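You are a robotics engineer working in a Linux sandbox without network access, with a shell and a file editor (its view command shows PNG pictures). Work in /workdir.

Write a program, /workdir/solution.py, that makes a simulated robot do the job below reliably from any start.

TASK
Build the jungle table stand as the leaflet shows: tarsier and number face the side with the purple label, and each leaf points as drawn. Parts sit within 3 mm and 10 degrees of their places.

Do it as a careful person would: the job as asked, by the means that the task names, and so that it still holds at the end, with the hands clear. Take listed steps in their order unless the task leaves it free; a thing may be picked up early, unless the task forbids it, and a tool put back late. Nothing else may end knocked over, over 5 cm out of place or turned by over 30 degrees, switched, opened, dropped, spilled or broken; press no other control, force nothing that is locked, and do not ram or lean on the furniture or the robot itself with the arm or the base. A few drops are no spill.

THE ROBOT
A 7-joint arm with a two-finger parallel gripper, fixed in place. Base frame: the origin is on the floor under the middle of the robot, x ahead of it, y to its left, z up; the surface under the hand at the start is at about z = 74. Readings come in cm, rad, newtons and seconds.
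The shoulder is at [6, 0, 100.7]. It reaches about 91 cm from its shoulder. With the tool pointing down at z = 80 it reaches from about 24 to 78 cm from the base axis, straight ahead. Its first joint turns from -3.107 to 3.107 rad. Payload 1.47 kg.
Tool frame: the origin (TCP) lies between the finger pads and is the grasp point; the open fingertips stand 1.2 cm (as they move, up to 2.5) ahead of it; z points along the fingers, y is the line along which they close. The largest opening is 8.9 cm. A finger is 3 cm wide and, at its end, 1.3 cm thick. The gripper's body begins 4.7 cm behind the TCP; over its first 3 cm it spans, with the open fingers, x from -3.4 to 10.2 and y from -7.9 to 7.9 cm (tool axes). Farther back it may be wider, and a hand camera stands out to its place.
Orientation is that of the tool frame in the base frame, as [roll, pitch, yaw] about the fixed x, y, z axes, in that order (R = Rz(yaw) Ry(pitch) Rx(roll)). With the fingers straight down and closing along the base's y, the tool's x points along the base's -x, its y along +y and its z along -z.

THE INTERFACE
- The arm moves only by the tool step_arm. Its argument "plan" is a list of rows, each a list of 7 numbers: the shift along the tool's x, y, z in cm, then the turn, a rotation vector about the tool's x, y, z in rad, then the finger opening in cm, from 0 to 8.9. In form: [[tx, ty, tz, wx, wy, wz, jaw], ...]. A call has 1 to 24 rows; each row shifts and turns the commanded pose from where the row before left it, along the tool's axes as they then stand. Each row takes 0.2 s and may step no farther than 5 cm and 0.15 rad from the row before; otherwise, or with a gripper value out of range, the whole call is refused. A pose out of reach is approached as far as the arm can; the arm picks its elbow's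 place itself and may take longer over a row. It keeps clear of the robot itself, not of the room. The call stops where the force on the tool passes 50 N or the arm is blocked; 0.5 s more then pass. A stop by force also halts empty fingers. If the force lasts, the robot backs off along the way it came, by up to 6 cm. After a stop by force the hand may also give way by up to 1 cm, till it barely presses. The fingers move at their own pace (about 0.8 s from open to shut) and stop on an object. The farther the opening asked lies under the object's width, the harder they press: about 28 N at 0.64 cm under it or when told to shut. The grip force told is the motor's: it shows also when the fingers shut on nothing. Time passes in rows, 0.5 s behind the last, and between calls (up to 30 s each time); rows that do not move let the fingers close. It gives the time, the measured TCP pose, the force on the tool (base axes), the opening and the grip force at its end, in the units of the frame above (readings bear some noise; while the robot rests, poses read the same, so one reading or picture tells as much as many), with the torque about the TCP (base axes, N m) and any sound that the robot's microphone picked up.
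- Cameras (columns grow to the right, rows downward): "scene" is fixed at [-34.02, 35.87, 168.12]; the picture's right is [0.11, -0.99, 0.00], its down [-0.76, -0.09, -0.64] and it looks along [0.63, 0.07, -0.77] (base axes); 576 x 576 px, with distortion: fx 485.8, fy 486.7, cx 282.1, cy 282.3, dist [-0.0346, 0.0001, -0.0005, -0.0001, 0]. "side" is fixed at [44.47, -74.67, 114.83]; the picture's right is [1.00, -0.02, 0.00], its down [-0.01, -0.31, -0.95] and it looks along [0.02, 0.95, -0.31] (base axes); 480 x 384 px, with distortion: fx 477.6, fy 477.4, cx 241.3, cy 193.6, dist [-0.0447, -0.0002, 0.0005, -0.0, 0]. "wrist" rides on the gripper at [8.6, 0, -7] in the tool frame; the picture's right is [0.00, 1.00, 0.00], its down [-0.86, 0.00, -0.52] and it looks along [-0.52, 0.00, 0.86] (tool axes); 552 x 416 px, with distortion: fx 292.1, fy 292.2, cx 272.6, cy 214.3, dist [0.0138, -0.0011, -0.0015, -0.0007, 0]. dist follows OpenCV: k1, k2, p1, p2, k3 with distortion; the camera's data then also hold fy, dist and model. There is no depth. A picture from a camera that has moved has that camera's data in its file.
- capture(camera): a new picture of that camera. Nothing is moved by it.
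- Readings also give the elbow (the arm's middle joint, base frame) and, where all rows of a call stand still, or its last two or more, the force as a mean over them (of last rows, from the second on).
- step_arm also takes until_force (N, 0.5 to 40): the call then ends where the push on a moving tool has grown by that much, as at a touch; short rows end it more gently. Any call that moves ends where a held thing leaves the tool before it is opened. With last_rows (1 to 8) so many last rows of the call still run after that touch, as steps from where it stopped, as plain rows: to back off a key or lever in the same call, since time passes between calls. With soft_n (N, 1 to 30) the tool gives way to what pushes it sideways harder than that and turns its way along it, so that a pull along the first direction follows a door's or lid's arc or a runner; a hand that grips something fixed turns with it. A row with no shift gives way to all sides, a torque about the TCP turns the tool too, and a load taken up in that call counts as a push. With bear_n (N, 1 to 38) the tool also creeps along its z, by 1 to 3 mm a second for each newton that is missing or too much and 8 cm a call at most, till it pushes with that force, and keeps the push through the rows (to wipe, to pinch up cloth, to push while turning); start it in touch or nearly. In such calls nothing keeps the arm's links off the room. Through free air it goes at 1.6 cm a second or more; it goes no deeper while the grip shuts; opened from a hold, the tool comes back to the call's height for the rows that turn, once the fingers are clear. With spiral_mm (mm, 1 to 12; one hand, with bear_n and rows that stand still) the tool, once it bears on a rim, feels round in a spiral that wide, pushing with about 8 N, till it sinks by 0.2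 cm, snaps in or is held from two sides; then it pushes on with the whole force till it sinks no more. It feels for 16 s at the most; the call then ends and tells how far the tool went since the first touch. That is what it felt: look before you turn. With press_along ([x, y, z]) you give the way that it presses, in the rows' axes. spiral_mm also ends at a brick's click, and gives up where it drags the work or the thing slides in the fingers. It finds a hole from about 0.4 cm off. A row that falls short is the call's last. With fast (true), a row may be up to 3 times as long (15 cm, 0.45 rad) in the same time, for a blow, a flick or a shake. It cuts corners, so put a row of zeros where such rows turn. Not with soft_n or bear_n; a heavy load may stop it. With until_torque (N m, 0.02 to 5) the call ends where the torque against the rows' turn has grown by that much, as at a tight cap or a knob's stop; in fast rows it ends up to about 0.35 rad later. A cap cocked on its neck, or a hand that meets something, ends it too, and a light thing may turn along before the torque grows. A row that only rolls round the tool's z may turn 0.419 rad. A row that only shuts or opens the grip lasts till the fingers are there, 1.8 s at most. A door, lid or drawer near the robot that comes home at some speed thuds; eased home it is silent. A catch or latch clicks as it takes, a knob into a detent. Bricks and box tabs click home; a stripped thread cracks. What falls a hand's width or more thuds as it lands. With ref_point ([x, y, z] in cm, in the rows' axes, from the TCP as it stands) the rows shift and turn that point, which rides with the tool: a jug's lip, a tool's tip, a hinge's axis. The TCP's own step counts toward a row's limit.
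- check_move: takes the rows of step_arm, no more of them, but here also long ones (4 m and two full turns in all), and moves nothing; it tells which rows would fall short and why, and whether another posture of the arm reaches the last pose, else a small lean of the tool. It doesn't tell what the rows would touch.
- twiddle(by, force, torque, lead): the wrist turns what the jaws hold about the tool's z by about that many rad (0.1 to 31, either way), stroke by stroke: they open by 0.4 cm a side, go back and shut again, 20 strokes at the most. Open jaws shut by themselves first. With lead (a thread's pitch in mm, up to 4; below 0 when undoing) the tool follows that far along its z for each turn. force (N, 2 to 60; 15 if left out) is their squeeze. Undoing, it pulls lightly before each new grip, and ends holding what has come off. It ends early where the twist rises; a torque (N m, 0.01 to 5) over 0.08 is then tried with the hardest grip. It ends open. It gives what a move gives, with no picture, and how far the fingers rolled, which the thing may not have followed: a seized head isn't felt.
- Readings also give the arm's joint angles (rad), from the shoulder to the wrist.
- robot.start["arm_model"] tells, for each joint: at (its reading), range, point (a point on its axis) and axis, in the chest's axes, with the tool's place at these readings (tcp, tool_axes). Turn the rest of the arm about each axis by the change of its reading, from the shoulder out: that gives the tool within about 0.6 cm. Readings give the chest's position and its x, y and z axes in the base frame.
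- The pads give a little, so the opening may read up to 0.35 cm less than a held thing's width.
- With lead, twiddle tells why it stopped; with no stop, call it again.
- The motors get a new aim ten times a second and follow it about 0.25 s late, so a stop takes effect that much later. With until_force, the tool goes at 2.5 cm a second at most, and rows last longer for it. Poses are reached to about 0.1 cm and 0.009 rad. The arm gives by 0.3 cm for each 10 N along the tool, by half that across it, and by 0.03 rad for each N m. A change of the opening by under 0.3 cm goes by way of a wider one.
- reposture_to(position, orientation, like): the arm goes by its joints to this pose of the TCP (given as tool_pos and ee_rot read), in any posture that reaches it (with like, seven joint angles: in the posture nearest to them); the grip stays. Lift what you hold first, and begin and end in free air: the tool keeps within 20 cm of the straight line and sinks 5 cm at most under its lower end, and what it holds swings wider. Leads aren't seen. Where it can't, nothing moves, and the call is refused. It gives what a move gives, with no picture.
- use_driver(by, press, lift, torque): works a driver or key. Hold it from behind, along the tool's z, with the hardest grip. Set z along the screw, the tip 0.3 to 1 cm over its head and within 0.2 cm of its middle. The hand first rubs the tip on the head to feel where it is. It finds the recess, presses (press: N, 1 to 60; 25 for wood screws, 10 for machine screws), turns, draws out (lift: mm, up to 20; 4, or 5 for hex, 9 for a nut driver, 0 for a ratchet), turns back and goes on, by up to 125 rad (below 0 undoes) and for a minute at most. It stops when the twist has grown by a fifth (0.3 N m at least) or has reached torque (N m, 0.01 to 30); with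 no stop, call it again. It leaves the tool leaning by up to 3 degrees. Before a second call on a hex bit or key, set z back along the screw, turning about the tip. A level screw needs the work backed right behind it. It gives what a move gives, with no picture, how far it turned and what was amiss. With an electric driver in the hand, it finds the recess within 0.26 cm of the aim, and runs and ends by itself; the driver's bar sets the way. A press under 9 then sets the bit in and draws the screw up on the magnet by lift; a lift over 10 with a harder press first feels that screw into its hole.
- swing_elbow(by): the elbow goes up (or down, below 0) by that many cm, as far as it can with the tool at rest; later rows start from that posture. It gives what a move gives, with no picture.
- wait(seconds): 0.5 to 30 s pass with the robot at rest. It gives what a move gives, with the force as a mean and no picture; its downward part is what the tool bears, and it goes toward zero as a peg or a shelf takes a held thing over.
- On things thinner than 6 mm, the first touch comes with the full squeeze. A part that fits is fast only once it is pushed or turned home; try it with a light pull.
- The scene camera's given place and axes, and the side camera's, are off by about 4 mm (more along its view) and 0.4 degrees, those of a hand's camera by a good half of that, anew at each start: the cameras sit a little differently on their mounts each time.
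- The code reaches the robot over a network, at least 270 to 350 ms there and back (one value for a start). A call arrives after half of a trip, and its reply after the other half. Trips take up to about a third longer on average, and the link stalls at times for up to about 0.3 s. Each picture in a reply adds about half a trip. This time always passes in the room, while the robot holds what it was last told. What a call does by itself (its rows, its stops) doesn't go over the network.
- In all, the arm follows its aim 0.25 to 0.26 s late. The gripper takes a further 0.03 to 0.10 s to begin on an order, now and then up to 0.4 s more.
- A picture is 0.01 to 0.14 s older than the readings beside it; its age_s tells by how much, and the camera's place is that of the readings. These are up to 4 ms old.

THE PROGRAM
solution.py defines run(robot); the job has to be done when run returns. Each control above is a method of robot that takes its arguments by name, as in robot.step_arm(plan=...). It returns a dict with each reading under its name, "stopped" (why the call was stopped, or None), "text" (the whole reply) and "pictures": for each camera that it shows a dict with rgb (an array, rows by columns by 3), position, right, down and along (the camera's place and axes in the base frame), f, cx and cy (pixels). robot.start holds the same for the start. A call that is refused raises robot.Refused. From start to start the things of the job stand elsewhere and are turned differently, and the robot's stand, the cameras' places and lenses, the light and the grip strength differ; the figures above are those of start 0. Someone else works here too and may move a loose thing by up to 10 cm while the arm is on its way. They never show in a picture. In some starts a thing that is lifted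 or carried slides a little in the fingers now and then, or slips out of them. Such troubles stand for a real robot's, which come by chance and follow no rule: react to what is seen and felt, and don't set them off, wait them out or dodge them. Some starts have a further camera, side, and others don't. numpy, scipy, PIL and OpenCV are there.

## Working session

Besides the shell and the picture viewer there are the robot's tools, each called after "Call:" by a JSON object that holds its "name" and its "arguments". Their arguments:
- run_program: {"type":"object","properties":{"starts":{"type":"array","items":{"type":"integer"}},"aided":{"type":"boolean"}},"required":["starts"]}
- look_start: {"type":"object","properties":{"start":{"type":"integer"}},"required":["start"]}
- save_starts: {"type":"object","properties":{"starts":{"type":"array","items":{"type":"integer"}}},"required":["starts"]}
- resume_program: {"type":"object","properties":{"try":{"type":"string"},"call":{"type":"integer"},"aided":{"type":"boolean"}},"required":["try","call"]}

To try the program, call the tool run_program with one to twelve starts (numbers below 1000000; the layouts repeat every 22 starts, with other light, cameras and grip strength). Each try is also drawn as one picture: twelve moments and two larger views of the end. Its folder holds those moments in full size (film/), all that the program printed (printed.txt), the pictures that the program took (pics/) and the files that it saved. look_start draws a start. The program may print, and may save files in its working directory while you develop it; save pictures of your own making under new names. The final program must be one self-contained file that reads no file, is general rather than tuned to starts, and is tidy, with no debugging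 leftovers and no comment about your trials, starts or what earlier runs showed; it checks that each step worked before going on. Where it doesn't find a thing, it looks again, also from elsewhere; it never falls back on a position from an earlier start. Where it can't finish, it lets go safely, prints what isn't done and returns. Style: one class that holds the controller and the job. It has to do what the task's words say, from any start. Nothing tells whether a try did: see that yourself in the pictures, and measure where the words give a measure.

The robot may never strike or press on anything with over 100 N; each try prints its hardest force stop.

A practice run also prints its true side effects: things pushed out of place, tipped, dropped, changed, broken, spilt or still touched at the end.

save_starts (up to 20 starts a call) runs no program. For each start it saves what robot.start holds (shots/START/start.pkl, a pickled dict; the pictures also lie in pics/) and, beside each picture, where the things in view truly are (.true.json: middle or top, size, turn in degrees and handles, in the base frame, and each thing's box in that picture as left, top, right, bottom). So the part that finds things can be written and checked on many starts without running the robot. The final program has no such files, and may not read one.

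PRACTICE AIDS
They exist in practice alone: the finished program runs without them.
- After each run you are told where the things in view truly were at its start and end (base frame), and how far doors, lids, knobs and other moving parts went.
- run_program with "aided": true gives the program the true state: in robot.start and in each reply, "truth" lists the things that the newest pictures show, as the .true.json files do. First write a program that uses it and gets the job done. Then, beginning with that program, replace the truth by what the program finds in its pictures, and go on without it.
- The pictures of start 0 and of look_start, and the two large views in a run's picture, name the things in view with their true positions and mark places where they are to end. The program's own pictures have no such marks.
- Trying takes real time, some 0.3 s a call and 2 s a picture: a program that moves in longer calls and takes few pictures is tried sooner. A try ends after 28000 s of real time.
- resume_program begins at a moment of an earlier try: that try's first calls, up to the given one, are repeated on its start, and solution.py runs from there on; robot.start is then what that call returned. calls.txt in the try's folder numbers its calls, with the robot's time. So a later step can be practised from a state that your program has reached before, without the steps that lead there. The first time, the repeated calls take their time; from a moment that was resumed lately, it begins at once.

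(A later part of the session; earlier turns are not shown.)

```bash
cd /workdir; cat src/e_job.py
```

```text
# ---------------------------------------------------------------- the job

# The leaflet's steps, each with the part's kind, the step whose peg it takes (None for the plinth's),
# its place from that part, its turn from the plinth, and how much of the peg stands free.
# The purple label faces -y, and a leaf that is not turned points to the right, along x.
STEPS = {
    'stump': ('stump', None, (0, 1.2, 2.2), 0, 1.4),
    'left flower': ('flower', None, (-4.31, -3.3, 2.2), 0, 1.2),
    'right flower': ('flower', None, (4.31, -3.3, 2.2), 0, 1.2),
    'body': ('body', 'stump', (0, 0, 2.38), 0, 1.4),
    'head': ('head', 'body', (0, 0, 4.18), 0, 1.4),
    'left ear': ('ear', 'head', (-1.45, 0, 4.0), 0, 0.9),
    'right ear': ('ear', 'head', (1.45, 0, 4.0), 0, 0.9),
    'low left cane': ('cane', None, (-8.01, 2, 2.2), 0, 1.4),
    'low right cane': ('cane', None, (8.01, 2, 2.2), 0, 1.4),
    'left leaf': ('leaf', 'low left cane', (0, 0, 5.21), np.pi, 2.6),
    'right leaf': ('leaf', 'low right cane', (0, 0, 5.21), 0, 2.6),
    'middle left cane': ('cane', 'low left cane', (0, 0, 6.4), 0, 1.4),
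    'top right cane': ('cane', 'low right cane', (0, 0, 6.4), 0, 1.4),
    'back leaf': ('leaf', 'middle left cane', (0, 0, 5.21), np.pi / 2, 2.6),
    'top left cane': ('cane', 'middle left cane', (0, 0, 6.4), 0, 1.4),
    'sign': ('sign', 'top right cane', (0, 0, 5.21), 0, 2.6),
    'crown': ('crown', 'top left cane', (0, 0, 5.21), 0, 2.6),
}
STEPS = {name: Record(name=name, kind=kind, on=on, place=shift(*place) @ turn(z=yaw), peg=free)
         for name, (kind, on, place, yaw, free) in STEPS.items()}
OVER_PARTS, OVER_TRAYS = TABLE + 9.5, TABLE + 4.3
PATIENCE = {'survey': 4, 'stand': 8}


def drawn_place(name):
    """Where the leaflet shows a part, in the plinth's frame."""
    return np.eye(4) if name is None else drawn_place(STEPS[name].on) @ STEPS[name].place


@lru_cache(None)
def stand_shape(names):
    """The plinth with these parts on it, as one shape."""
    return build(SHAPES['plinth'] + [(colour, carry(drawn_place(name), points))
                                     for name in names for colour, points in SHAPES[STEPS[name].kind]])


def righted(pose, tilt):
    """The pose, turned the shortest way toward upright till it has this tilt at most."""
    return turn(*unit(np.cross(pose[:3, 2], UP) + [1e-6, 0, 0]) * max(tilt_of(pose) - tilt, 0)) @ pose


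def footings(part):
    """The leans from which a part that is let go ends on its foot. A leaf on its back is raised by its tip."""
    tilt = tilt_of(part.pose)
    if part.kind == 'leaf' and tilt > 2:
        return [turn(y=-1.1)]
    leans = [righted(part.pose, 0), righted(part.pose, 1.1 if part.kind == 'leaf' else 0.2)]
    return leans if tilt > 0.05 else leans[:1]


def beddings(part):
    """The leans at which a lying part may be put down on its way to standing."""
    tilt = tilt_of(part.pose)
    if tilt > 1.95 and part.kind != 'leaf':
        return [part.pose, righted(part.pose, np.pi / 2)]
    return [part.pose] if tilt > LYING else []


def is_flat(part):
    return part.kind == 'leaf' or tilt_of(part.pose) > LYING


def cloud_of(things):
    return np.vstack([np.zeros((0, 3))] + [carry(thing.pose, skin_of(thing.kind)) for thing in things])


def without(things, thing):
    return [other for other in things if other is not thing]


def others_than(name, names):
    return tuple(other for other in names if other != name)


class StandBuilder:
    """Finds the parts and puts them on their pegs. A step that goes wrong raises RuntimeError and is begun anew."""

    def __init__(self, robot):
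        self.robot = robot
        self.jaw = WIDE
        self.stuck = self.alarmed = self.stand_lost = self.inspected = False
        self.note(robot.start)
        self.mount, self.white = np.eye(4), np.ones(3)
        self.table = self.plinth = self.held = self.lost_at = None
        self.tries = Counter()
        self.room, self.clutter = np.zeros((2, 0, 3))
        self.loose, self.failed, self.seated = [], [], ()
        self.random = np.random.default_rng(0)

    # ------------------------------------------------------------ what is where

    def stand(self, names=None):
        return [Record(kind='plinth', pose=self.plinth)] + [
            Record(kind=STEPS[name].kind, pose=self.plinth @ drawn_place(name))
            for name in (self.seated if names is None else names)] if self.plinth is not None else []

    def things(self, but=None):
        return self.stand() + without(self.loose, but)

    def cloud(self, but=None):
        return np.vstack([self.room, cloud_of(self.things(but))])

    def fixtures(self):
        return np.vstack([self.room, cloud_of(self.stand())])

    def to_do(self):
        return [step for step in STEPS.values() if step.name not in self.seated]

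    def boxes(self):
        """The hand, with what it holds."""
        boxes = hand_boxes(round(max(self.gap, self.jaw), 1))
        if self.held:
            corners = carry(self.held.pose, shape_of(self.held.kind).corners)
            boxes = np.vstack([boxes, [[corners.min(0), corners.max(0)]]])
        return boxes

    # ------------------------------------------------------------ moving

    def note(self, reply, aim=None):
        """Takes in a reply. Rows count from the commanded pose, so that is tracked beside the measured one."""
        self.tool = shift(*reply['tool_pos']) @ turn(*Rotation.from_euler('xyz', reply['ee_rot']).as_rotvec())
        self.gap, self.joints = reply['finger_gap'], reply['joint angles']
        self.weight, self.torque = -reply['ft_force'][2], np.linalg.norm(reply['wrist_torque'])
        self.alarmed |= 'thud' in reply['text']
        self.aim = self.tool
        if aim is not None and not reply['stopped']:
            miss = (self.tool - aim)[:3, 3]
            if np.linalg.norm(miss) < 0.5 and angle_between(aim, self.tool) < 0.015:
                self.aim = shift(*0.4 * miss) @ aim
        return reply['stopped']

    def follow(self, poses, pace=4.0, **options):
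        """Moves through the poses, and tells why the arm stopped early if it did."""
        rows = rows_for(self.aim, poses, self.jaw, pace)
        for first in range(0, len(rows), 24):
            some = rows[first:first + 24]
            stopped = self.note(self.robot.step_arm(plan=[row.numbers for row in some], **options), some[-1].end)
            if stopped:
                break
        if self.held and (self.gap < 0.25 or 'left the tool' in (stopped or '')):
            self.held, self.lost_at, lost = None, self.tool[:3, 3], self.held
            raise RuntimeError(f'the {lost.kind} has left the fingers')
        return stopped

    def move(self, *poses, pace=4.0, slack=0.6):
        """Moves through the poses, and makes up for a small miss at their end."""
        for route in (poses, poses[-1:]):
            stopped = self.follow(route, pace)
            miss = max(np.linalg.norm((self.tool - poses[-1])[:3, 3]), 15 * angle_between(self.tool, poses[-1]))
            if miss < slack:
                return
            if stopped or miss > 3:
                break
        self.stuck = not stopped
        raise RuntimeError(f'the arm fell short of its goal by {miss:.1f} cm ({stopped or "out of its range"})')

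    def set_jaw(self, width):
        if width != self.jaw:
            self.jaw = width
            self.follow([self.aim])

    def rise(self, by):
        self.follow(within_reach([raised(self.aim, by * share) for share in (0.2, 0.5, 1)]), pace=2.0)

    def gentlest(self, path, boxes, cloud, goal):
        """Of the ways near a clear path, the one that keeps the held part low and away from the table's edge."""
        routes, edge = [], margins(self.table.top)
        for share in (0, -0.2, 0.2, -0.4, 0.4):
            route = bowed(path, share)
            if share == 0 or arm_for(route[1:-1]).can.all() and clearance(route, boxes, cloud) > 2.2:
                route = dipped(route, boxes, cloud, OVER_TRAYS, goal)
                heights = (lowest(route, boxes)[:, -1] - TABLE).clip(1)
                risks = np.exp(-1.7 * cell_value(edge, route[:, :3, 3]) / heights) + 0.01 * heights + 0.05
                routes.append((risks.mean() * (1 + 2 * share ** 2), route))
        return min(routes, key=lambda route: route[0])[1]

    def travel(self, goal):
        """Goes up, across and down, no higher than it takes to clear everything. Parts are carried low and slowly."""
        if abs(self.joints[2]) > 0.45 and lowest(self.tool, self.boxes()).min() > OVER_PARTS - 1:
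            self.note(self.robot.swing_elbow(by=20))
        boxes, cloud, routes, pace = self.boxes(), self.cloud(), [], 3.0 if self.held else 4.0
        low = min(lowest(pose, boxes).min() - pose[2, 3] for pose in (self.aim, goal))
        for extra in (0, 2, 4, 7, 10, 14, 18, 23, 28):
            level = max(self.aim[2, 3], goal[2, 3], OVER_PARTS - low) + extra
            path = arc(*within_reach([raised(pose, level - pose[2, 3]) for pose in (self.aim, goal)]), pace)
            if lowest(path, boxes).min() > OVER_PARTS - 0.3:
                routes.append((clearance(path, boxes, cloud), path))
                if routes[-1][0] > 2.2:
                    break
        least, path = max(routes, key=lambda route: route[0], default=(0, []))
        if least < 0.3:
            raise RuntimeError('there is no clear way for the hand')
        if self.held and all(self.missing(kind) <= (kind == self.held.kind) for kind in FOLD):
            path = self.gentlest(path, boxes, cloud, goal)
        self.move(path[0], *path, path[-1], goal, pace=1.2 * pace, slack=1.2)

    def unwind(self):
        """Brings the arm, high over the table, to a posture with the elbow up and the wrist mid-range."""
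        pose = from_polar(bearing(self.tool[:3, 3]), 40, max(self.tool[2, 3], 104), 0, -0.3, 0)
        self.stuck = False
        self.note(self.robot.reposture_to(
            position=pose[:3, 3].tolist(), orientation=Rotation.from_matrix(pose[:3, :3]).as_euler('xyz').tolist(),
            like=joints_for(pose).tolist()))

    # ------------------------------------------------------------ looking

    def look(self):
        picture = self.robot.capture(camera='wrist')['pictures']['wrist']
        given = camera_pose(picture)
        view = make_view(picture, given @ self.mount, self.white)
        view.tool = given @ inverse(CAMERA)
        view.hand = [(finger_shape(round(self.gap, 1)), view.tool)]
        return view

    def look_at(self, point, count, near=16.0, spread=0.75, facing=(0, 0, 0)):
        """Views of a point from several sides, and by preference along the line of facing."""
        poses, costs, sights = lookouts(point, near, OVER_PARTS)
        cloud, chosen = self.cloud(), []
        costs += 5 * screened(point, sights, cloud) - 8 * np.abs(sights @ facing)
        costs += self.random.uniform(0, 0.1, len(costs))
        while len(chosen) < count and np.isfinite(costs).any():
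            apart_by = np.arccos((sights @ sights[chosen].T).clip(-1, 1)).min(1, initial=spread)
            best = np.argmin(costs - 3 * apart_by)
            costs[best] = np.inf
            if headroom(poses[best], hand_boxes(WIDE), cloud) > 2:
                chosen.append(best)
        if not chosen:
            raise RuntimeError('there is no free place to look from')
        views = []
        for pose in sorted(poses[chosen], key=lambda pose: to_polar(pose)[5]):
            self.travel(pose)
            self.set_jaw(WIDE)
            views.append(self.look())
        return views

    def sweep(self, distance, lean, bearings):
        views, cloud = [], self.cloud()
        for way in np.radians(bearings):
            pose = from_polar(way, distance, 101, 0, -np.radians(lean), 0)
            while headroom(pose, hand_boxes(WIDE), cloud) < 3 and pose[2, 3] < 112:
                pose = within_reach(raised(pose, 3))
            self.travel(pose)
            self.set_jaw(WIDE)
            views.append(self.look())
        return views

    def overview(self, aside=0):
        return (self.sweep(38, 28, np.arange(-58, 87, 36) + aside)
                + self.sweep(55, 47, np.arange(86, -55, -28) + aside))

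    def survey(self):
        """Finds the table, the leaflet, the plinth and the parts, and how the camera sits on the hand."""
        self.mount, self.white = np.eye(4), np.ones(3)
        aside = self.random.uniform(-12, 12) if self.table else 0
        self.unwind()
        views = self.overview(aside)
        outward = self.sweep(50, 70, np.arange(-55, 100, 22) + aside)
        self.white = white_of(views)
        for view in views + outward:
            view.rgb /= np.float32(self.white)
        self.table = map_table(views)
        leaflet = find_leaflet(views[5:] + outward) or find_leaflet(outward + self.sweep(50, 60, range(88, -50, -22)))
        self.room = np.vstack([self.table.room, leaflet.skin]) if leaflet else self.table.room
        if leaflet:
            self.table.top &= ~leaflet.shade
        plinth = find_plinth(views, self.table)
        if plinth is None:
            raise RuntimeError('the plinth is nowhere to be seen')
        close = self.look_at(carry(plinth, 3 * UP), 5, near=18, spread=1.0)
        mount, plinth = fit_mount(shape_of('plinth'), plinth, close)
        if fit(shape_of('plinth'), plinth, close, [0.1, 0.1, 0.03, 0.002, 0.002, 0.01]).match < 0.25:
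            raise RuntimeError('the plinth is not where it was')
        self.mount, self.plinth = mount, plinth
        for view in views:
            view.pose = view.pose @ self.mount
        self.loose = [part for part in find_parts(views, self.table, FOLD, self.stand(), False) if part.score > 0.5]
        self.review(views)

    def missing(self, kind):
        """How many more parts of a kind are needed than are known."""
        return sum(step.kind == kind for step in self.to_do()) - sum(part.kind == kind for part in self.loose)

    def is_gone(self, part, views):
        seen = agreement(shape_of(part.kind), part.pose, views, solids_of(self.things(part)))
        return seen.inside < 0.16 and seen.area > 0.15 * shape_of(part.kind).radius ** 2

    def review(self, views):
        """Forgets the loose parts that the views miss, and looks in them for the missing ones."""
        self.loose = [part for part in self.loose if not self.is_gone(part, views)]
        kinds = [kind for kind in FOLD if self.missing(kind) > 0]
        for part in find_parts(views, self.table, kinds, self.things(), True) if kinds else []:
            if part.score > 0.45 and self.missing(part.kind) > 0:
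                self.loose.append(part)

    def confirm(self, part):
        """Takes a second look at a part that seems to be gone, since glare can hide its colour."""
        views = self.look_at(middle_of(part), 2, near=22)
        if self.is_gone(part, views):
            self.lost_at = middle_of(part)
            self.review(views)
            raise RuntimeError(f'the {part.kind} has been moved')
< truncated lines 308-529 >
...width))
            raise RuntimeError(f'the fingers did not close on the {kind} as they should')
        self.failed.clear()
        slip = (inverse(grasp) @ self.tool)[:3, 3] * [1, 0, 1]
        self.held = Record(kind=kind, pose=shift(*-slip) @ inverse(grip.pose), width=grip.width, source=pose)

    def pick(self, part, grip):
        """Takes hold of a measured part and lifts it."""
        self.hover(part.pose, grip)
        view = self.look()
        for other in self.loose:
            if apart(other, part) < 12 and self.is_gone(other, [view]):
                self.confirm(other)
                self.hover(part.pose, grip)
        part.pose = fit(shape_of(part.kind), part.pose, [*part.views, view], [0.2, 0.2, 0.2, 0.02, 0.02, 0.05],
                        solids_of(self.things(part)), reaches=(3, 2, 2)).pose
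        self.grasp(part.kind, part.pose, grip)
        start = self.aim
        self.loose = without(self.loose, part)
        self.follow(within_reach([raised(start, lift) for lift in (0.8, 2.5, 2.5, 2.5, 2.5)]), pace=1.0)
        if self.weight > 3 or self.torque > 0.12:
            self.follow([start], pace=0.5, until_force=5)
            self.failed.append(start)
            self.loose.append(part)
            self.let_go()
            raise RuntimeError(f'something comes along with the {part.kind}')
        self.rise(1.5)

    def let_go(self):
        held, self.held = self.held, None
        self.set_jaw(opening(held.width))
        self.rise(6.5)

    def holding_at(self, pose, height=0.0):
        """The tool pose that puts the held part at, or above, a pose."""
        return raised(pose, height) @ inverse(self.held.pose)

    def set_down(self, pose, staged=False):
        """Puts the held part on a free place of the table. A staged part is not moved again just for a better grip."""
        self.travel(within_reach(self.holding_at(pose, OVER_TRAYS - TABLE)))
        planned = self.holding_at(pose)
        with suppress(RuntimeError):
            self.measure_held(self.look())
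        tool = self.holding_at(pose)
        if lowest(tool, self.boxes()[:-1]).min() < TABLE + 0.1 or not arm_for(tool).can:
            tool = planned
        self.move(within_reach(raised(tool, 4)), raised(tool, 1.5), pace=2.0)
        spare = lowest(tool, self.boxes()[:-1]).min() - TABLE - 0.3
        self.follow([raised(tool, -np.clip(spare, 1, 4))], pace=0.25, until_force=3)
        part = Record(kind=self.held.kind, pose=self.tool @ self.held.pose, score=0.9, staged=staged)
        self.let_go()
        self.loose.append(part)

    def put_away(self):
        """Frees the hand of the part that it holds."""
        part = Record(kind=self.held.kind, pose=self.held.source)
        grips = grip_set([(inverse(self.held.pose), self.held.width, 0.0)])
        grip = best_grip(grips, ANYWHERE, self.at_stages(part, grips, self.cloud()))
        self.set_down(grip.goal if grip else self.held.source)

    def drag(self, part):
        """Draws a part that the fingers cannot get round toward the open, with their closed tips on top of it."""
        grips, cloud = grip_set(pressing_rows(part)), self.cloud(part)
        source = judge(grips, part.pose, TABLE, cloud)
        source.cost += self.random.uniform(0, 1, len(source.cost))
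        grip = best_grip(grips, source, self.at_open(part, grips, cloud))
        self.failed.clear()
        if grip is None:
            raise RuntimeError(f'the {part.kind} cannot be got at where it is')
        self.hover(part.pose, grip)
        touch = part.pose @ grip.pose
        spare = np.clip(lowest(touch, self.boxes()).min() - TABLE - 0.25, 0, 1.5)
        touched = self.follow([raised(touch, 1), raised(touch, -spare)], pace=0.5, until_force=3)
        if touched and self.tool[2, 3] < touch[2, 3] + 0.7:
            end = shift(*(grip.goal - part.pose)[:3, 3]) @ self.aim
            self.follow([self.aim] * 3 + [end], pace=0.25, until_force=12, bear_n=4,
                        press_along=(-self.aim[2, :3]).tolist())
            part.pose = shift(*(self.tool - touch)[:2, 3]) @ part.pose
        self.rise(6.5)

    def move_aside(self, part, limit=np.inf, depth=0):
        """Brings a measured part to a free place, as nearly upright as it can, if that costs less than the limit.

        If there is no limit and no way, it first moves the part that is in the way.
        """
        stands, cloud = tilt_of(part.pose) < LYING, self.cloud(part)
        grips = grip_set(rough_rows(part) + (fine_rows(part.kind) if stands else []))
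        grip = best_grip(grips, self.at_source(part, grips, cloud), self.at_stages(part, grips, cloud), limit)
        if grip:
            self.pick(part, grip)
            self.set_down(grip.goal, stands)
        if grip or np.isfinite(limit):
            return grip is not None
        grip = best_grip(grips, self.at_source(part, grips, self.fixtures()), [ANYWHERE])
        if grip is None or depth > 1 or len(self.loose) < 2:
            return self.drag(part)
        return self.move_aside(self.measure(self.in_the_way(grip, part.pose, part)), depth=depth + 1)

    def press(self, seat):
        """Lowers the held part onto its peg as long as it gives, and tells how far above its seat it ends."""
        heights = [np.inf]
        goal = self.holding_at(seat, -0.5)
        while len(heights) < 3 or heights[-2] - heights[-1] > 0.12:
            self.follow([goal], pace=0.4, until_force=6)
            heights.append((self.tool @ self.held.pose - seat)[2, 3])
            if heights[-1] < 0.3:
                break
            goal = raised(self.aim, -heights[-1] - 0.5)
        return heights[-1]

    def insert(self, step, seat):
        """Carries the held part to its peg, pushes it home and lets go."""
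        hover = 7 if step.kind == 'ear' else step.peg + 3  # Lower down, an ear would not stand out from the head.
        self.travel(within_reach(self.holding_at(seat, hover)))
        for attempt in range(8):
            self.move(within_reach(self.holding_at(seat, hover)), pace=2.0)
            view = self.look()
            self.measure_held(view)
            found = self.find_seat(step, [view], [(shape_of(step.kind), view.tool @ self.held.pose)])
            seat = min((found @ spin for spin in spins(FOLD[step.kind])), key=lambda pose: angle_between(pose, seat))
            aside = shift(*carry(turn(z=2.4 * attempt), [min(0.04 * attempt, 0.14), 0, 0]))
            self.move(self.holding_at(aside @ seat, step.peg + 1), pace=1.0)
            if self.press(aside @ seat) < step.peg / 2:
                return self.let_go()
        raise RuntimeError(f'the {step.name} does not go onto its peg')

    def check(self, step, views):
        """How the part of a step sits on its peg."""
        shape, seat, others = shape_of(step.kind), self.plinth @ drawn_place(step.name), solids_of(self.stand())
        result = fit(shape, seat, views, [0.06, 0.06, 0.5, 0.02, 0.02, 0.08], others)
        seen = agreement(shape, result.pose, views, others)
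        off = inverse(seat) @ result.pose
        result.there = seen.inside > 0.45 and result.match > 0.27
        result.home = result.there and off[2, 3] < 0.3 and abs(heading(off)) < 0.17
        return result

    # ------------------------------------------------------------ the steps

    def nearer_place(self):
        """A free place to which the plinth can be slid if its pegs are too far away to work on, or else None."""
        def strain(pose):
            pegs = [carry(pose, STEPS[name].place[:3, 3]) for name in ('low left cane', 'low right cane')]
            return np.linalg.norm((pegs - SHOULDER)[:, :2], axis=1).max()

        if strain(self.plinth) < 70:
            return None
        foot = skin_of('plinth') * [1, 1, 0]
        floor = self.table.bare | (cKDTree(carry(self.plinth, foot)).query(CELLS)[0] < 2)
        things = cKDTree(np.vstack([self.room, cloud_of(self.loose)])[:, :2])
        margin = min(things.query(carry(self.plinth, foot)[:, :2])[0].min(), 2) - 0.2
        places = []
        for x, y, angle in product(range(-14, 15, 2), range(-14, 15, 2), np.arange(-0.9, 0.91, 0.15)):
            path = [shift(x * share, y * share) @ self.plinth @ turn(z=angle * share) for share in (1, 0.75, 0.5, 0.25)]
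            places.append((max(strain(path[0]), 64) + 0.15 * np.hypot(x, y) + abs(angle), path))
        for cost, path in sorted(places, key=lambda place: place[0]):
            if cost > strain(self.plinth) - 2:
                break
            points = np.array([carry(pose, foot) for pose in path])
            if cell_value(floor, points).mean(1).min() > 0.995 and things.query(points[..., :2])[0].min() > margin:
                return path[0]
        return None

    def place_plinth(self, goal):
        """Takes the plinth by its middle peg, eases it off the table and slides it to a place."""
        grips, cloud = grip_set(fine_rows('plinth')), np.vstack([self.room, cloud_of(self.loose)])
        grip = best_grip(grips, judge(grips, self.plinth, TABLE + 2.2, cloud), [judge(grips, goal, TABLE + 2.2, cloud)])
        if grip is None:
            raise RuntimeError('the plinth cannot be gripped where it is')
        self.hover(self.plinth, grip)
        self.track_stand([self.look()])
        self.grasp('plinth', self.plinth, grip)
        self.stand_lost = True
        try:
            self.follow([raised(self.aim, 0.8), self.holding_at(goal, 0.8)], pace=0.6)
            self.follow([raised(self.aim, -1.5)], pace=0.2, until_force=10)
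        finally:
            self.plinth = levelled(self.tool @ inverse(grip.pose))
            if self.held:
                self.let_go()

    def settle(self, step, views):
        """Counts a step as done if its part is home. A part that sits amiss is counted as loose again."""
        result = self.check(step, views)
        if not result.home:
            result = self.check(step, self.look_at(carry(result.pose, shape_of(step.kind).middle), 2))
        if result.home or result.there and self.tries['reseating', step.name] > 1:
            self.seated, self.lost_at = self.seated + (step.name,), None
        elif result.there:
            self.tries['reseating', step.name] += 1
            self.loose.append(Record(kind=step.kind, pose=result.pose, score=1.0, staged=True))
        else:
            self.lost_at, self.alarmed = result.pose[:3, 3], True

    def do_step(self, step):
        """Fetches a part and seats it, or moves a part to where that can be done."""
        if self.missing(step.kind) > 0:
            seat = carry(self.plinth @ drawn_place(step.name), shape_of(step.kind).middle)
            if self.lost_at is not None and np.linalg.norm((self.lost_at - seat)[:2]) < 4:
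                self.settle(step, self.look_at(seat, 1))
            if step.name in self.seated:
                return None
        if self.missing(step.kind) > 0:
            self.search(step.kind)
        early = self.hemmed_in()
        if early:
            return self.move_aside(self.measure(early))
        part = self.measure(self.parts_for(step.kind)[0])
        if len(self.failed) > 2 and is_flat(part):
            return self.drag(part)
        grips, cloud = grip_set(fine_rows(part.kind)), self.cloud(part)
        seats = self.at_seat(step, grips, cloud)
        ideal = best_grip(grips, ANYWHERE, self.at_seat(step, grips, self.fixtures()))
        if ideal is None:
            raise RuntimeError('the hand has no room at the peg')
        if best_grip(grips, ANYWHERE, seats, ideal.cost + 2) is None:
            return self.move_aside(self.measure(self.in_the_way(ideal, ideal.goal, part)))
        grip = best_grip(grips, self.at_source(part, grips, cloud), seats) if tilt_of(part.pose) < LYING else None
        if grip is None:
            return self.move_aside(part)
        if grip.cost > ideal.cost + 2.5 and not part.staged and self.move_aside(part, grip.cost + 1):
            return None
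        self.pick(part, grip)
        self.insert(step, grip.goal)
        return self.settle(step, [self.look()])

    def inspect(self):
        """Looks the stand over, and takes up again the steps whose parts have come off."""
        views = self.look_at(carry(self.plinth, 11 * UP), 3, near=28, spread=1.0, facing=self.plinth[:3, 1] / 2)
        self.track_stand(views)
        for name, thing in reversed(list(zip(self.seated, self.stand()[1:]))):
            result = fit(shape_of(thing.kind), thing.pose, views, [0.06, 0.06, 0.03, 0.005, 0.005, 0.03],
                         solids_of(self.stand(others_than(name, self.seated))), reaches=(3, 2, 2))
            if result.match < 0.25 and result.seen > 25:
                self.seated, self.lost_at = others_than(name, self.seated), middle_of(thing)
        self.inspected, self.alarmed = not self.to_do(), False

    def next_move(self):
        """The name of what is to be done now, and the action that does it."""
        if self.plinth is None:
            return 'survey', self.survey
        if self.stand_lost:
            return 'stand', self.find_stand
        goal = None if self.seated or self.tries['plinth'] > 1 else self.nearer_place()
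        if goal is not None:
            return 'plinth', partial(self.place_plinth, goal)
        if self.to_do() and not (self.alarmed and self.seated):
            return self.to_do()[0].name, partial(self.do_step, self.to_do()[0])
        return 'inspection', self.inspect

    def recover(self):
        """Gets the hand clear and empty after a trouble."""
        self.rise(5)
        if self.stuck:
            self.rise(112 - self.tool[2, 3])
            self.unwind()
        if self.held:
            self.put_away()

    def attempt(self, name, action):
        self.tries[name] += 1
        try:
            action()
        except (RuntimeError, ValueError, IndexError, cv2.error, self.robot.Refused) as trouble:
            print(f'{name}: {trouble}')
            return False
        return True

    def lower_and_let_go(self):
        """Lowers the held part to whatever is under it."""
        self.follow([raised(self.aim, TABLE - lowest(self.aim, self.boxes()).min())], pace=0.5, until_force=3)
        self.let_go()

    def work(self):
        while not self.inspected:
            name, action = self.next_move()
            if self.tries[name] >= PATIENCE.get(name, 30) or self.tries['vain search'] > 5:
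                break
            if not self.attempt(name, action):
                any(self.attempt('recovery', self.recover) for _ in range(3))
            if self.held:
                self.attempt('letting go', self.lower_and_let_go)
        self.attempt('leaving', partial(self.rise, 8))
        if self.to_do():
            print('Not done: ' + ', '.join(step.name for step in self.to_do()))
        else:
            print('The stand is built.' if self.inspected else 'The stand is built, but could not be looked over.')


def run(robot):
    StandBuilder(robot).work()
```

```bash
cd /workdir; sed -n 305,532p src/e_job.py
```

```text
            self.lost_at = middle_of(part)
            self.review(views)
            raise RuntimeError(f'the {part.kind} has been moved')

    def search(self, kind):
        """Looks for a missing part: first where it was lost, then all over the table."""
        if self.lost_at is not None:
            self.review(self.look_at(np.r_[self.lost_at[:2], TABLE], 2, near=28))
        self.lost_at = None
        if self.missing(kind) > 0:
            self.review(self.overview(self.random.uniform(-12, 12)))
        if not any(part.kind == kind for part in self.loose):
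            self.tries['vain search'] += 1
            raise RuntimeError(f'no {kind} is to be seen')

    def measure(self, part, first=True):
        """Looks closely at a loose part, and at what is round it; from more sides if its front is in doubt."""
        views, others = self.look_at(middle_of(part), 2), self.things(part)
        turns = {'cane': spins(3, 4), 'stump': spins(3, 4), 'flower': spins(2, 6), 'ear': spins(4)}
        guesses = [refine(part.kind, part.pose @ spin, views, solids_of(others))
                   for spin in turns.get(part.kind, spins(1))]
        if max(guess.score for guess in guesses) < 0.62:
            guesses += find_parts(views, self.table, [part.kind], others, True, middle_of(part))
        best = max(guesses, key=lambda guess: guess.score)
        if best.score < 0.35:
            self.loose, self.lost_at = without(self.loose, part), middle_of(part)
            raise RuntimeError(f'the {part.kind} is not where it was')
        again = first and apart(best, part) > 3
        part.pose, part.score, part.views = best.pose, best.score, views
        if part.kind == 'ear' and not again:
            self.find_front(part)
        self.review(views)
        self.clutter = find_clutter(middle_of(part), views, solids_of(self.things()))
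        return self.measure(part, False) if again else part

    def find_front(self, ear):
        """Settles which side of an ear is the red one."""
        for last in (False, True):
            red = red_share(ear.pose, ear.views, solids_of(self.things(ear)))
            if last or abs(red) > 0.3:
                ear.pose = ear.pose @ turn(z=np.pi * (red < 0))
                return
            ear.views += self.look_at(middle_of(ear), 2, facing=ear.pose[:3, 1])

    def track_stand(self, views, others=()):
        """Brings the plinth's pose up to date."""
        result = fit(stand_shape(self.seated), self.plinth, views, [0.3, 0.3, 0.03, 0.002, 0.002, 0.02],
                     [*solids_of(self.loose), *others])
        self.stand_lost = result.match < 0.25
        if self.stand_lost:
            raise RuntimeError('the stand is not where it was')
        self.plinth = levelled(result.pose)

    def find_stand(self):
        """Finds the stand again after it has been moved."""
        shape = stand_shape(self.seated)
        views = self.look_at(carry(self.plinth, shape.middle), 3, near=32)
        result = fit(shape, find_shifted(shape, self.plinth, views), views, [0.6, 0.6, 0.03, 0.002, 0.002, 0.1],
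                     solids_of(self.loose), reaches=(10, 8, 6, 4, 3, 2))
        if result.match > 0.25:
            self.plinth = levelled(result.pose)
        self.track_stand(views)

    def find_seat(self, step, views, others=()):
        """Where the part of a step belongs, on its peg as that stands now."""
        self.track_stand(views, others)
        drawn = self.plinth @ drawn_place(step.name)
        if step.on is None:
            return drawn
        rest = solids_of(self.stand(others_than(step.on, self.seated)))
        support = fit(shape_of(STEPS[step.on].kind), self.plinth @ drawn_place(step.on), views,
                      [0.15, 0.15, 0.02, 0.005, 0.005, 0.05], [*rest, *others], reaches=(4, 3, 2, 2))
        seat = support.pose @ step.place
        return shift(*seat[:3, 3]) @ turn(z=heading(drawn) + 0.6 * wrap(heading(seat) - heading(drawn)))

    def measure_held(self, view):
        """Brings the pose of the part in the fingers up to date.

        It may have slid down in them or turned, but a turn can be told only where much of its outline shows.
        """
        kind, pose = self.held.kind, self.held.pose
        shape, own = shape_of(kind), Record(**vars(view))
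        own.pose, own.hand = inverse(view.tool) @ view.pose, [(view.hand[0][0], np.eye(4))]
        plain = outline(shape, pose, own).weight.sum() > 17
        aside = 0.08 if plain else 0.03
        guesses = [fit(shape, raised(view.tool @ pose, -drop), [view], [aside, aside, 0.17, 0.01, 0.01, 0.02],
                       reaches=(8, 6, 4, 3, 2, 2)) for drop in (0, 0.5, 1)]
        result = guesses[np.argmax([guess.match for guess in guesses] - np.array([0, 0.12, 0.15]))]
        result.pose = inverse(view.tool) @ result.pose
        if plain:
            angles = (-0.3, -0.2, -0.13, -0.07, 0.07, 0.13, 0.2, 0.3) if result.match < 0.45 else ()
            starts = [result.pose] + [nudge(pose, np.r_[0, 0, 0, 0, angle, 0], 2 * UP) for angle in angles]
            starts += [pose @ turn(z=angle) for angle in angles if kind == 'leaf']
            free = 0.06 if kind == 'leaf' else 0.004
            turned = max((fit(shape, start, [own], [0.3, 0.08, 0.4, free, 0.06, free], reaches=(12, 8, 6, 4, 3, 2))
                          for start in starts), key=lambda guess: guess.match)
            if turned.match > max(result.match + 0.12, 0.3 + 2 / (turned.seen + 1)):
                result = turned
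        if result.match > 0.25:
            self.held.pose = result.pose
        elif plain and agreement(shape, pose, [own]).inside < 0.6:
            raise RuntimeError(f'the {kind} sits badly in the fingers')

    # ------------------------------------------------------------ choosing grips

    def at_source(self, part, grips, cloud):
        """How the grips suit a part where it is. Those that may snag, or are like one that failed, cost more."""
        floor = max(carry(part.pose, shape_of(part.kind).corners)[:, 2].min(), TABLE)
        source = judge(grips, part.pose, floor, cloud)
        source.cost += 5 * (1 - 0.6 ** snags(grips, part.pose, self.clutter))
        for tool in self.failed:
            change = part.pose @ grips.pose - tool
            source.cost += 6 * np.exp(-((change * [2, 2, 2, 0.6]) ** 2).sum((1, 2)) / 2)
        return source

    def at_seat(self, step, grips, cloud):
        """How the grips suit a part's seat. Those that hide the part from the camera cost more."""
        seat = self.plinth @ drawn_place(step.name)
        beside_peg = cloud[np.linalg.norm((cloud - seat[:3, 3])[:, :2], axis=1) > 1.6]
        goals = [judge(grips, seat @ spin, TABLE + 2.2, beside_peg) for spin in spins(FOLD[step.kind])]
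        for goal in goals:
            goal.cost += 4 * (grips.pose[:, 2, 0] - 0.17).clip(0)
        return goals

    def at_spots(self, part, grips, cloud, lean):
        """How they suit some free places on the bare table, well within reach, with the part at a lean."""
        shape = shape_of(part.kind)
        margin, edge = margins(self.table.bare & self.table.top), margins(self.table.top)
        spots = CELLS[margin > max(shape.radius, 3)]
        taken = np.vstack([cloud, cloud_of(self.stand(STEPS))])
        free = cKDTree(taken[:, :2]).query(spots[:, :2])[0] - shape.radius
        off = np.abs(np.linalg.norm((spots - SHOULDER)[:, :2], axis=1) - 49)
        lying = min(tilt_of(part.pose), 1)
        worth = (free.clip(max=8 + 6 * lying) + 0.4 * cell_value(edge, spots).clip(max=8 + 8 * lying)
                 - 0.4 * (off - 7).clip(0) - (0.03 + 0.04 * lying) * np.linalg.norm(spots - part.pose[:3, 3], axis=1)
                 + 0.3 * cell_value(margin, spots).clip(max=9) + self.random.uniform(0, 0.5, len(spots)))
        chosen = []
        for spot in spots[free > 1.5][np.argsort(-worth[free > 1.5])]:
            if len(chosen) < 3 and all(np.linalg.norm(spot - other) > 10 for other in chosen):
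                chosen.append(spot)
        rests = [grounded(part.kind, spin @ lean, 0) for spin in spins(12)]
        goals = [judge(grips, shift(*spot - carry(rest, shape.middle) * [1, 1, 0]) @ rest, TABLE, cloud)
                 for spot in chosen for rest in rests]
        return [goal for goal in goals if np.isfinite(goal.cost).any()]

    def at_stages(self, part, grips, cloud):
        """The same, with what it costs to go on from there: to the part's peg, or if it lies, to stand it up."""
        stages, steps = [], [step for step in self.to_do() if step.kind == part.kind]
        for lean, stands in [(lean, True) for lean in footings(part)] + [(lean, False) for lean in beddings(part)]:
            goals = self.at_spots(part, grips, cloud, lean)
            if goals and steps:
                staged = Record(kind=part.kind, pose=goals[0].pose)
                later = grip_set(fine_rows(part.kind) if stands else rough_rows(staged))
                ends = (self.at_seat(steps[0], later, cloud) if stands
                        else self.at_spots(staged, later, cloud, footings(staged)[-1]))
                for goal in goals:
                    rest = levelled(goal.pose) if stands and tilt_of(lean) > 0.45 else goal.pose
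                    onward = best_grip(later, judge(later, rest, TABLE, cloud), ends, 20)
                    goal.cost += 2 * tilt_of(lean) + (onward.cost if onward else 22)
            stages += goals
        return stages

    def at_open(self, part, grips, cloud):
        """How they suit a part that is drawn a little way. Ways that lead into the open, past nothing, cost least."""
        skin, edge, goals = carry(part.pose, skin_of(part.kind)), margins(self.table.top), []
        solid, pins = cKDTree(cloud), cKDTree(self.clutter[:, :2])
        low, tall = (cKDTree(cloud[(cloud[:, 2] > TABLE + 6) == high, :2]) for high in (False, True))
        for way in np.arange(self.random.uniform(0, 0.3), 2 * np.pi, 0.3):
            step = self.random.uniform(3, 5) * np.array([np.cos(way), np.sin(way), 0])
            swept = skin + np.linspace(0.2, 1, 5)[:, None, None] * step
            if cell_value(edge, swept[-1]).min() > 3:
                goals.append(judge(grips, shift(*step) @ part.pose, TABLE, cloud))
                goals[-1].cost += (7 - low.query(swept[-1, :, :2])[0].clip(max=4).mean()
                                   - 0.3 * tall.query(swept[-1, :, :2])[0].clip(max=10).mean()
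                                   + 80 * (solid.query(swept + 0.6 * UP)[0] < 0.45).mean()
                                   + 10 * (pins.query(swept[..., :2])[0] < 0.4).mean())
        return goals

    def in_the_way(self, grip, pose, but):
        """The loose part that comes nearest to the hand in a grip."""
        boxes = gripping_boxes(grip.width)
        return min(without(self.loose, but), key=lambda part: headroom(pose @ grip.pose, boxes, cloud_of([part])))

    def parts_for(self, kind):
        """The loose parts that are to be used, in their order: those near the stand go first."""
        parts = sorted((part for part in self.loose if part.kind == kind), key=lambda part: -part.score)
        return sorted(parts[:len(parts) + min(self.missing(kind), 0)],
                      key=lambda part: np.linalg.norm((part.pose - self.plinth)[:2, 3]))

    def hemmed_in(self):
        """A part that the growing stand would make hard to get at."""
        for kind in FOLD:
            steps = [step.name for step in self.to_do() if step.kind == kind]
            for part, name in zip(self.parts_for(kind), steps):
                names = list(STEPS)[:list(STEPS).index(name)]
                cloud = cloud_of(self.stand(names))
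                nearest = np.linalg.norm((cloud - middle_of(part))[:, :2], axis=1).min()
                if len(names) > len(self.seated) + 1 and nearest < 10:
                    grips = grip_set(fine_rows(kind))
                    now, then = (best_grip(grips, self.at_source(part, grips, things), [ANYWHERE])
                                 for things in (cloud_of(self.stand()), cloud))
                    if now and (then is None or then.cost > now.cost + 2.5):
                        return part
        return None

    # ------------------------------------------------------------ handling

    def hover(self, pose, grip):
        """Brings the opened fingers over a thing."""
        self.set_jaw(opening(grip.width))
        grasp = pose @ grip.pose
        self.travel(within_reach(raised(grasp, max(OVER_PARTS - lowest(grasp, self.boxes()).min(), 4.5))))

    def grasp(self, kind, pose, grip):
        """Lowers the fingers round a thing and closes them on it."""
        grasp = pose @ grip.pose
        self.failed.append(grasp)
        stopped = self.follow([within_reach(raised(grasp, 4)), raised(grasp, 1), grasp], pace=1.0, until_force=5)
        if stopped and self.tool[2, 3] > grasp[2, 3] + 0.4:
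            raise RuntimeError(f'the fingers met something beside the {kind}')
        if not stopped and np.linalg.norm((self.tool - grasp)[:3, 3]) > 0.25:
            self.move(grasp)
        self.set_jaw(0.0)
        if not 0.6 * grip.width < self.gap < grip.width + max(0.15, 0.08 * grip.width - 0.1):
            self.set_jaw(opening(grip.width))
            raise RuntimeError(f'the fingers did not close on the {kind} as they should')
        self.failed.clear()
        slip = (inverse(grasp) @ self.tool)[:3, 3] * [1, 0, 1]
```

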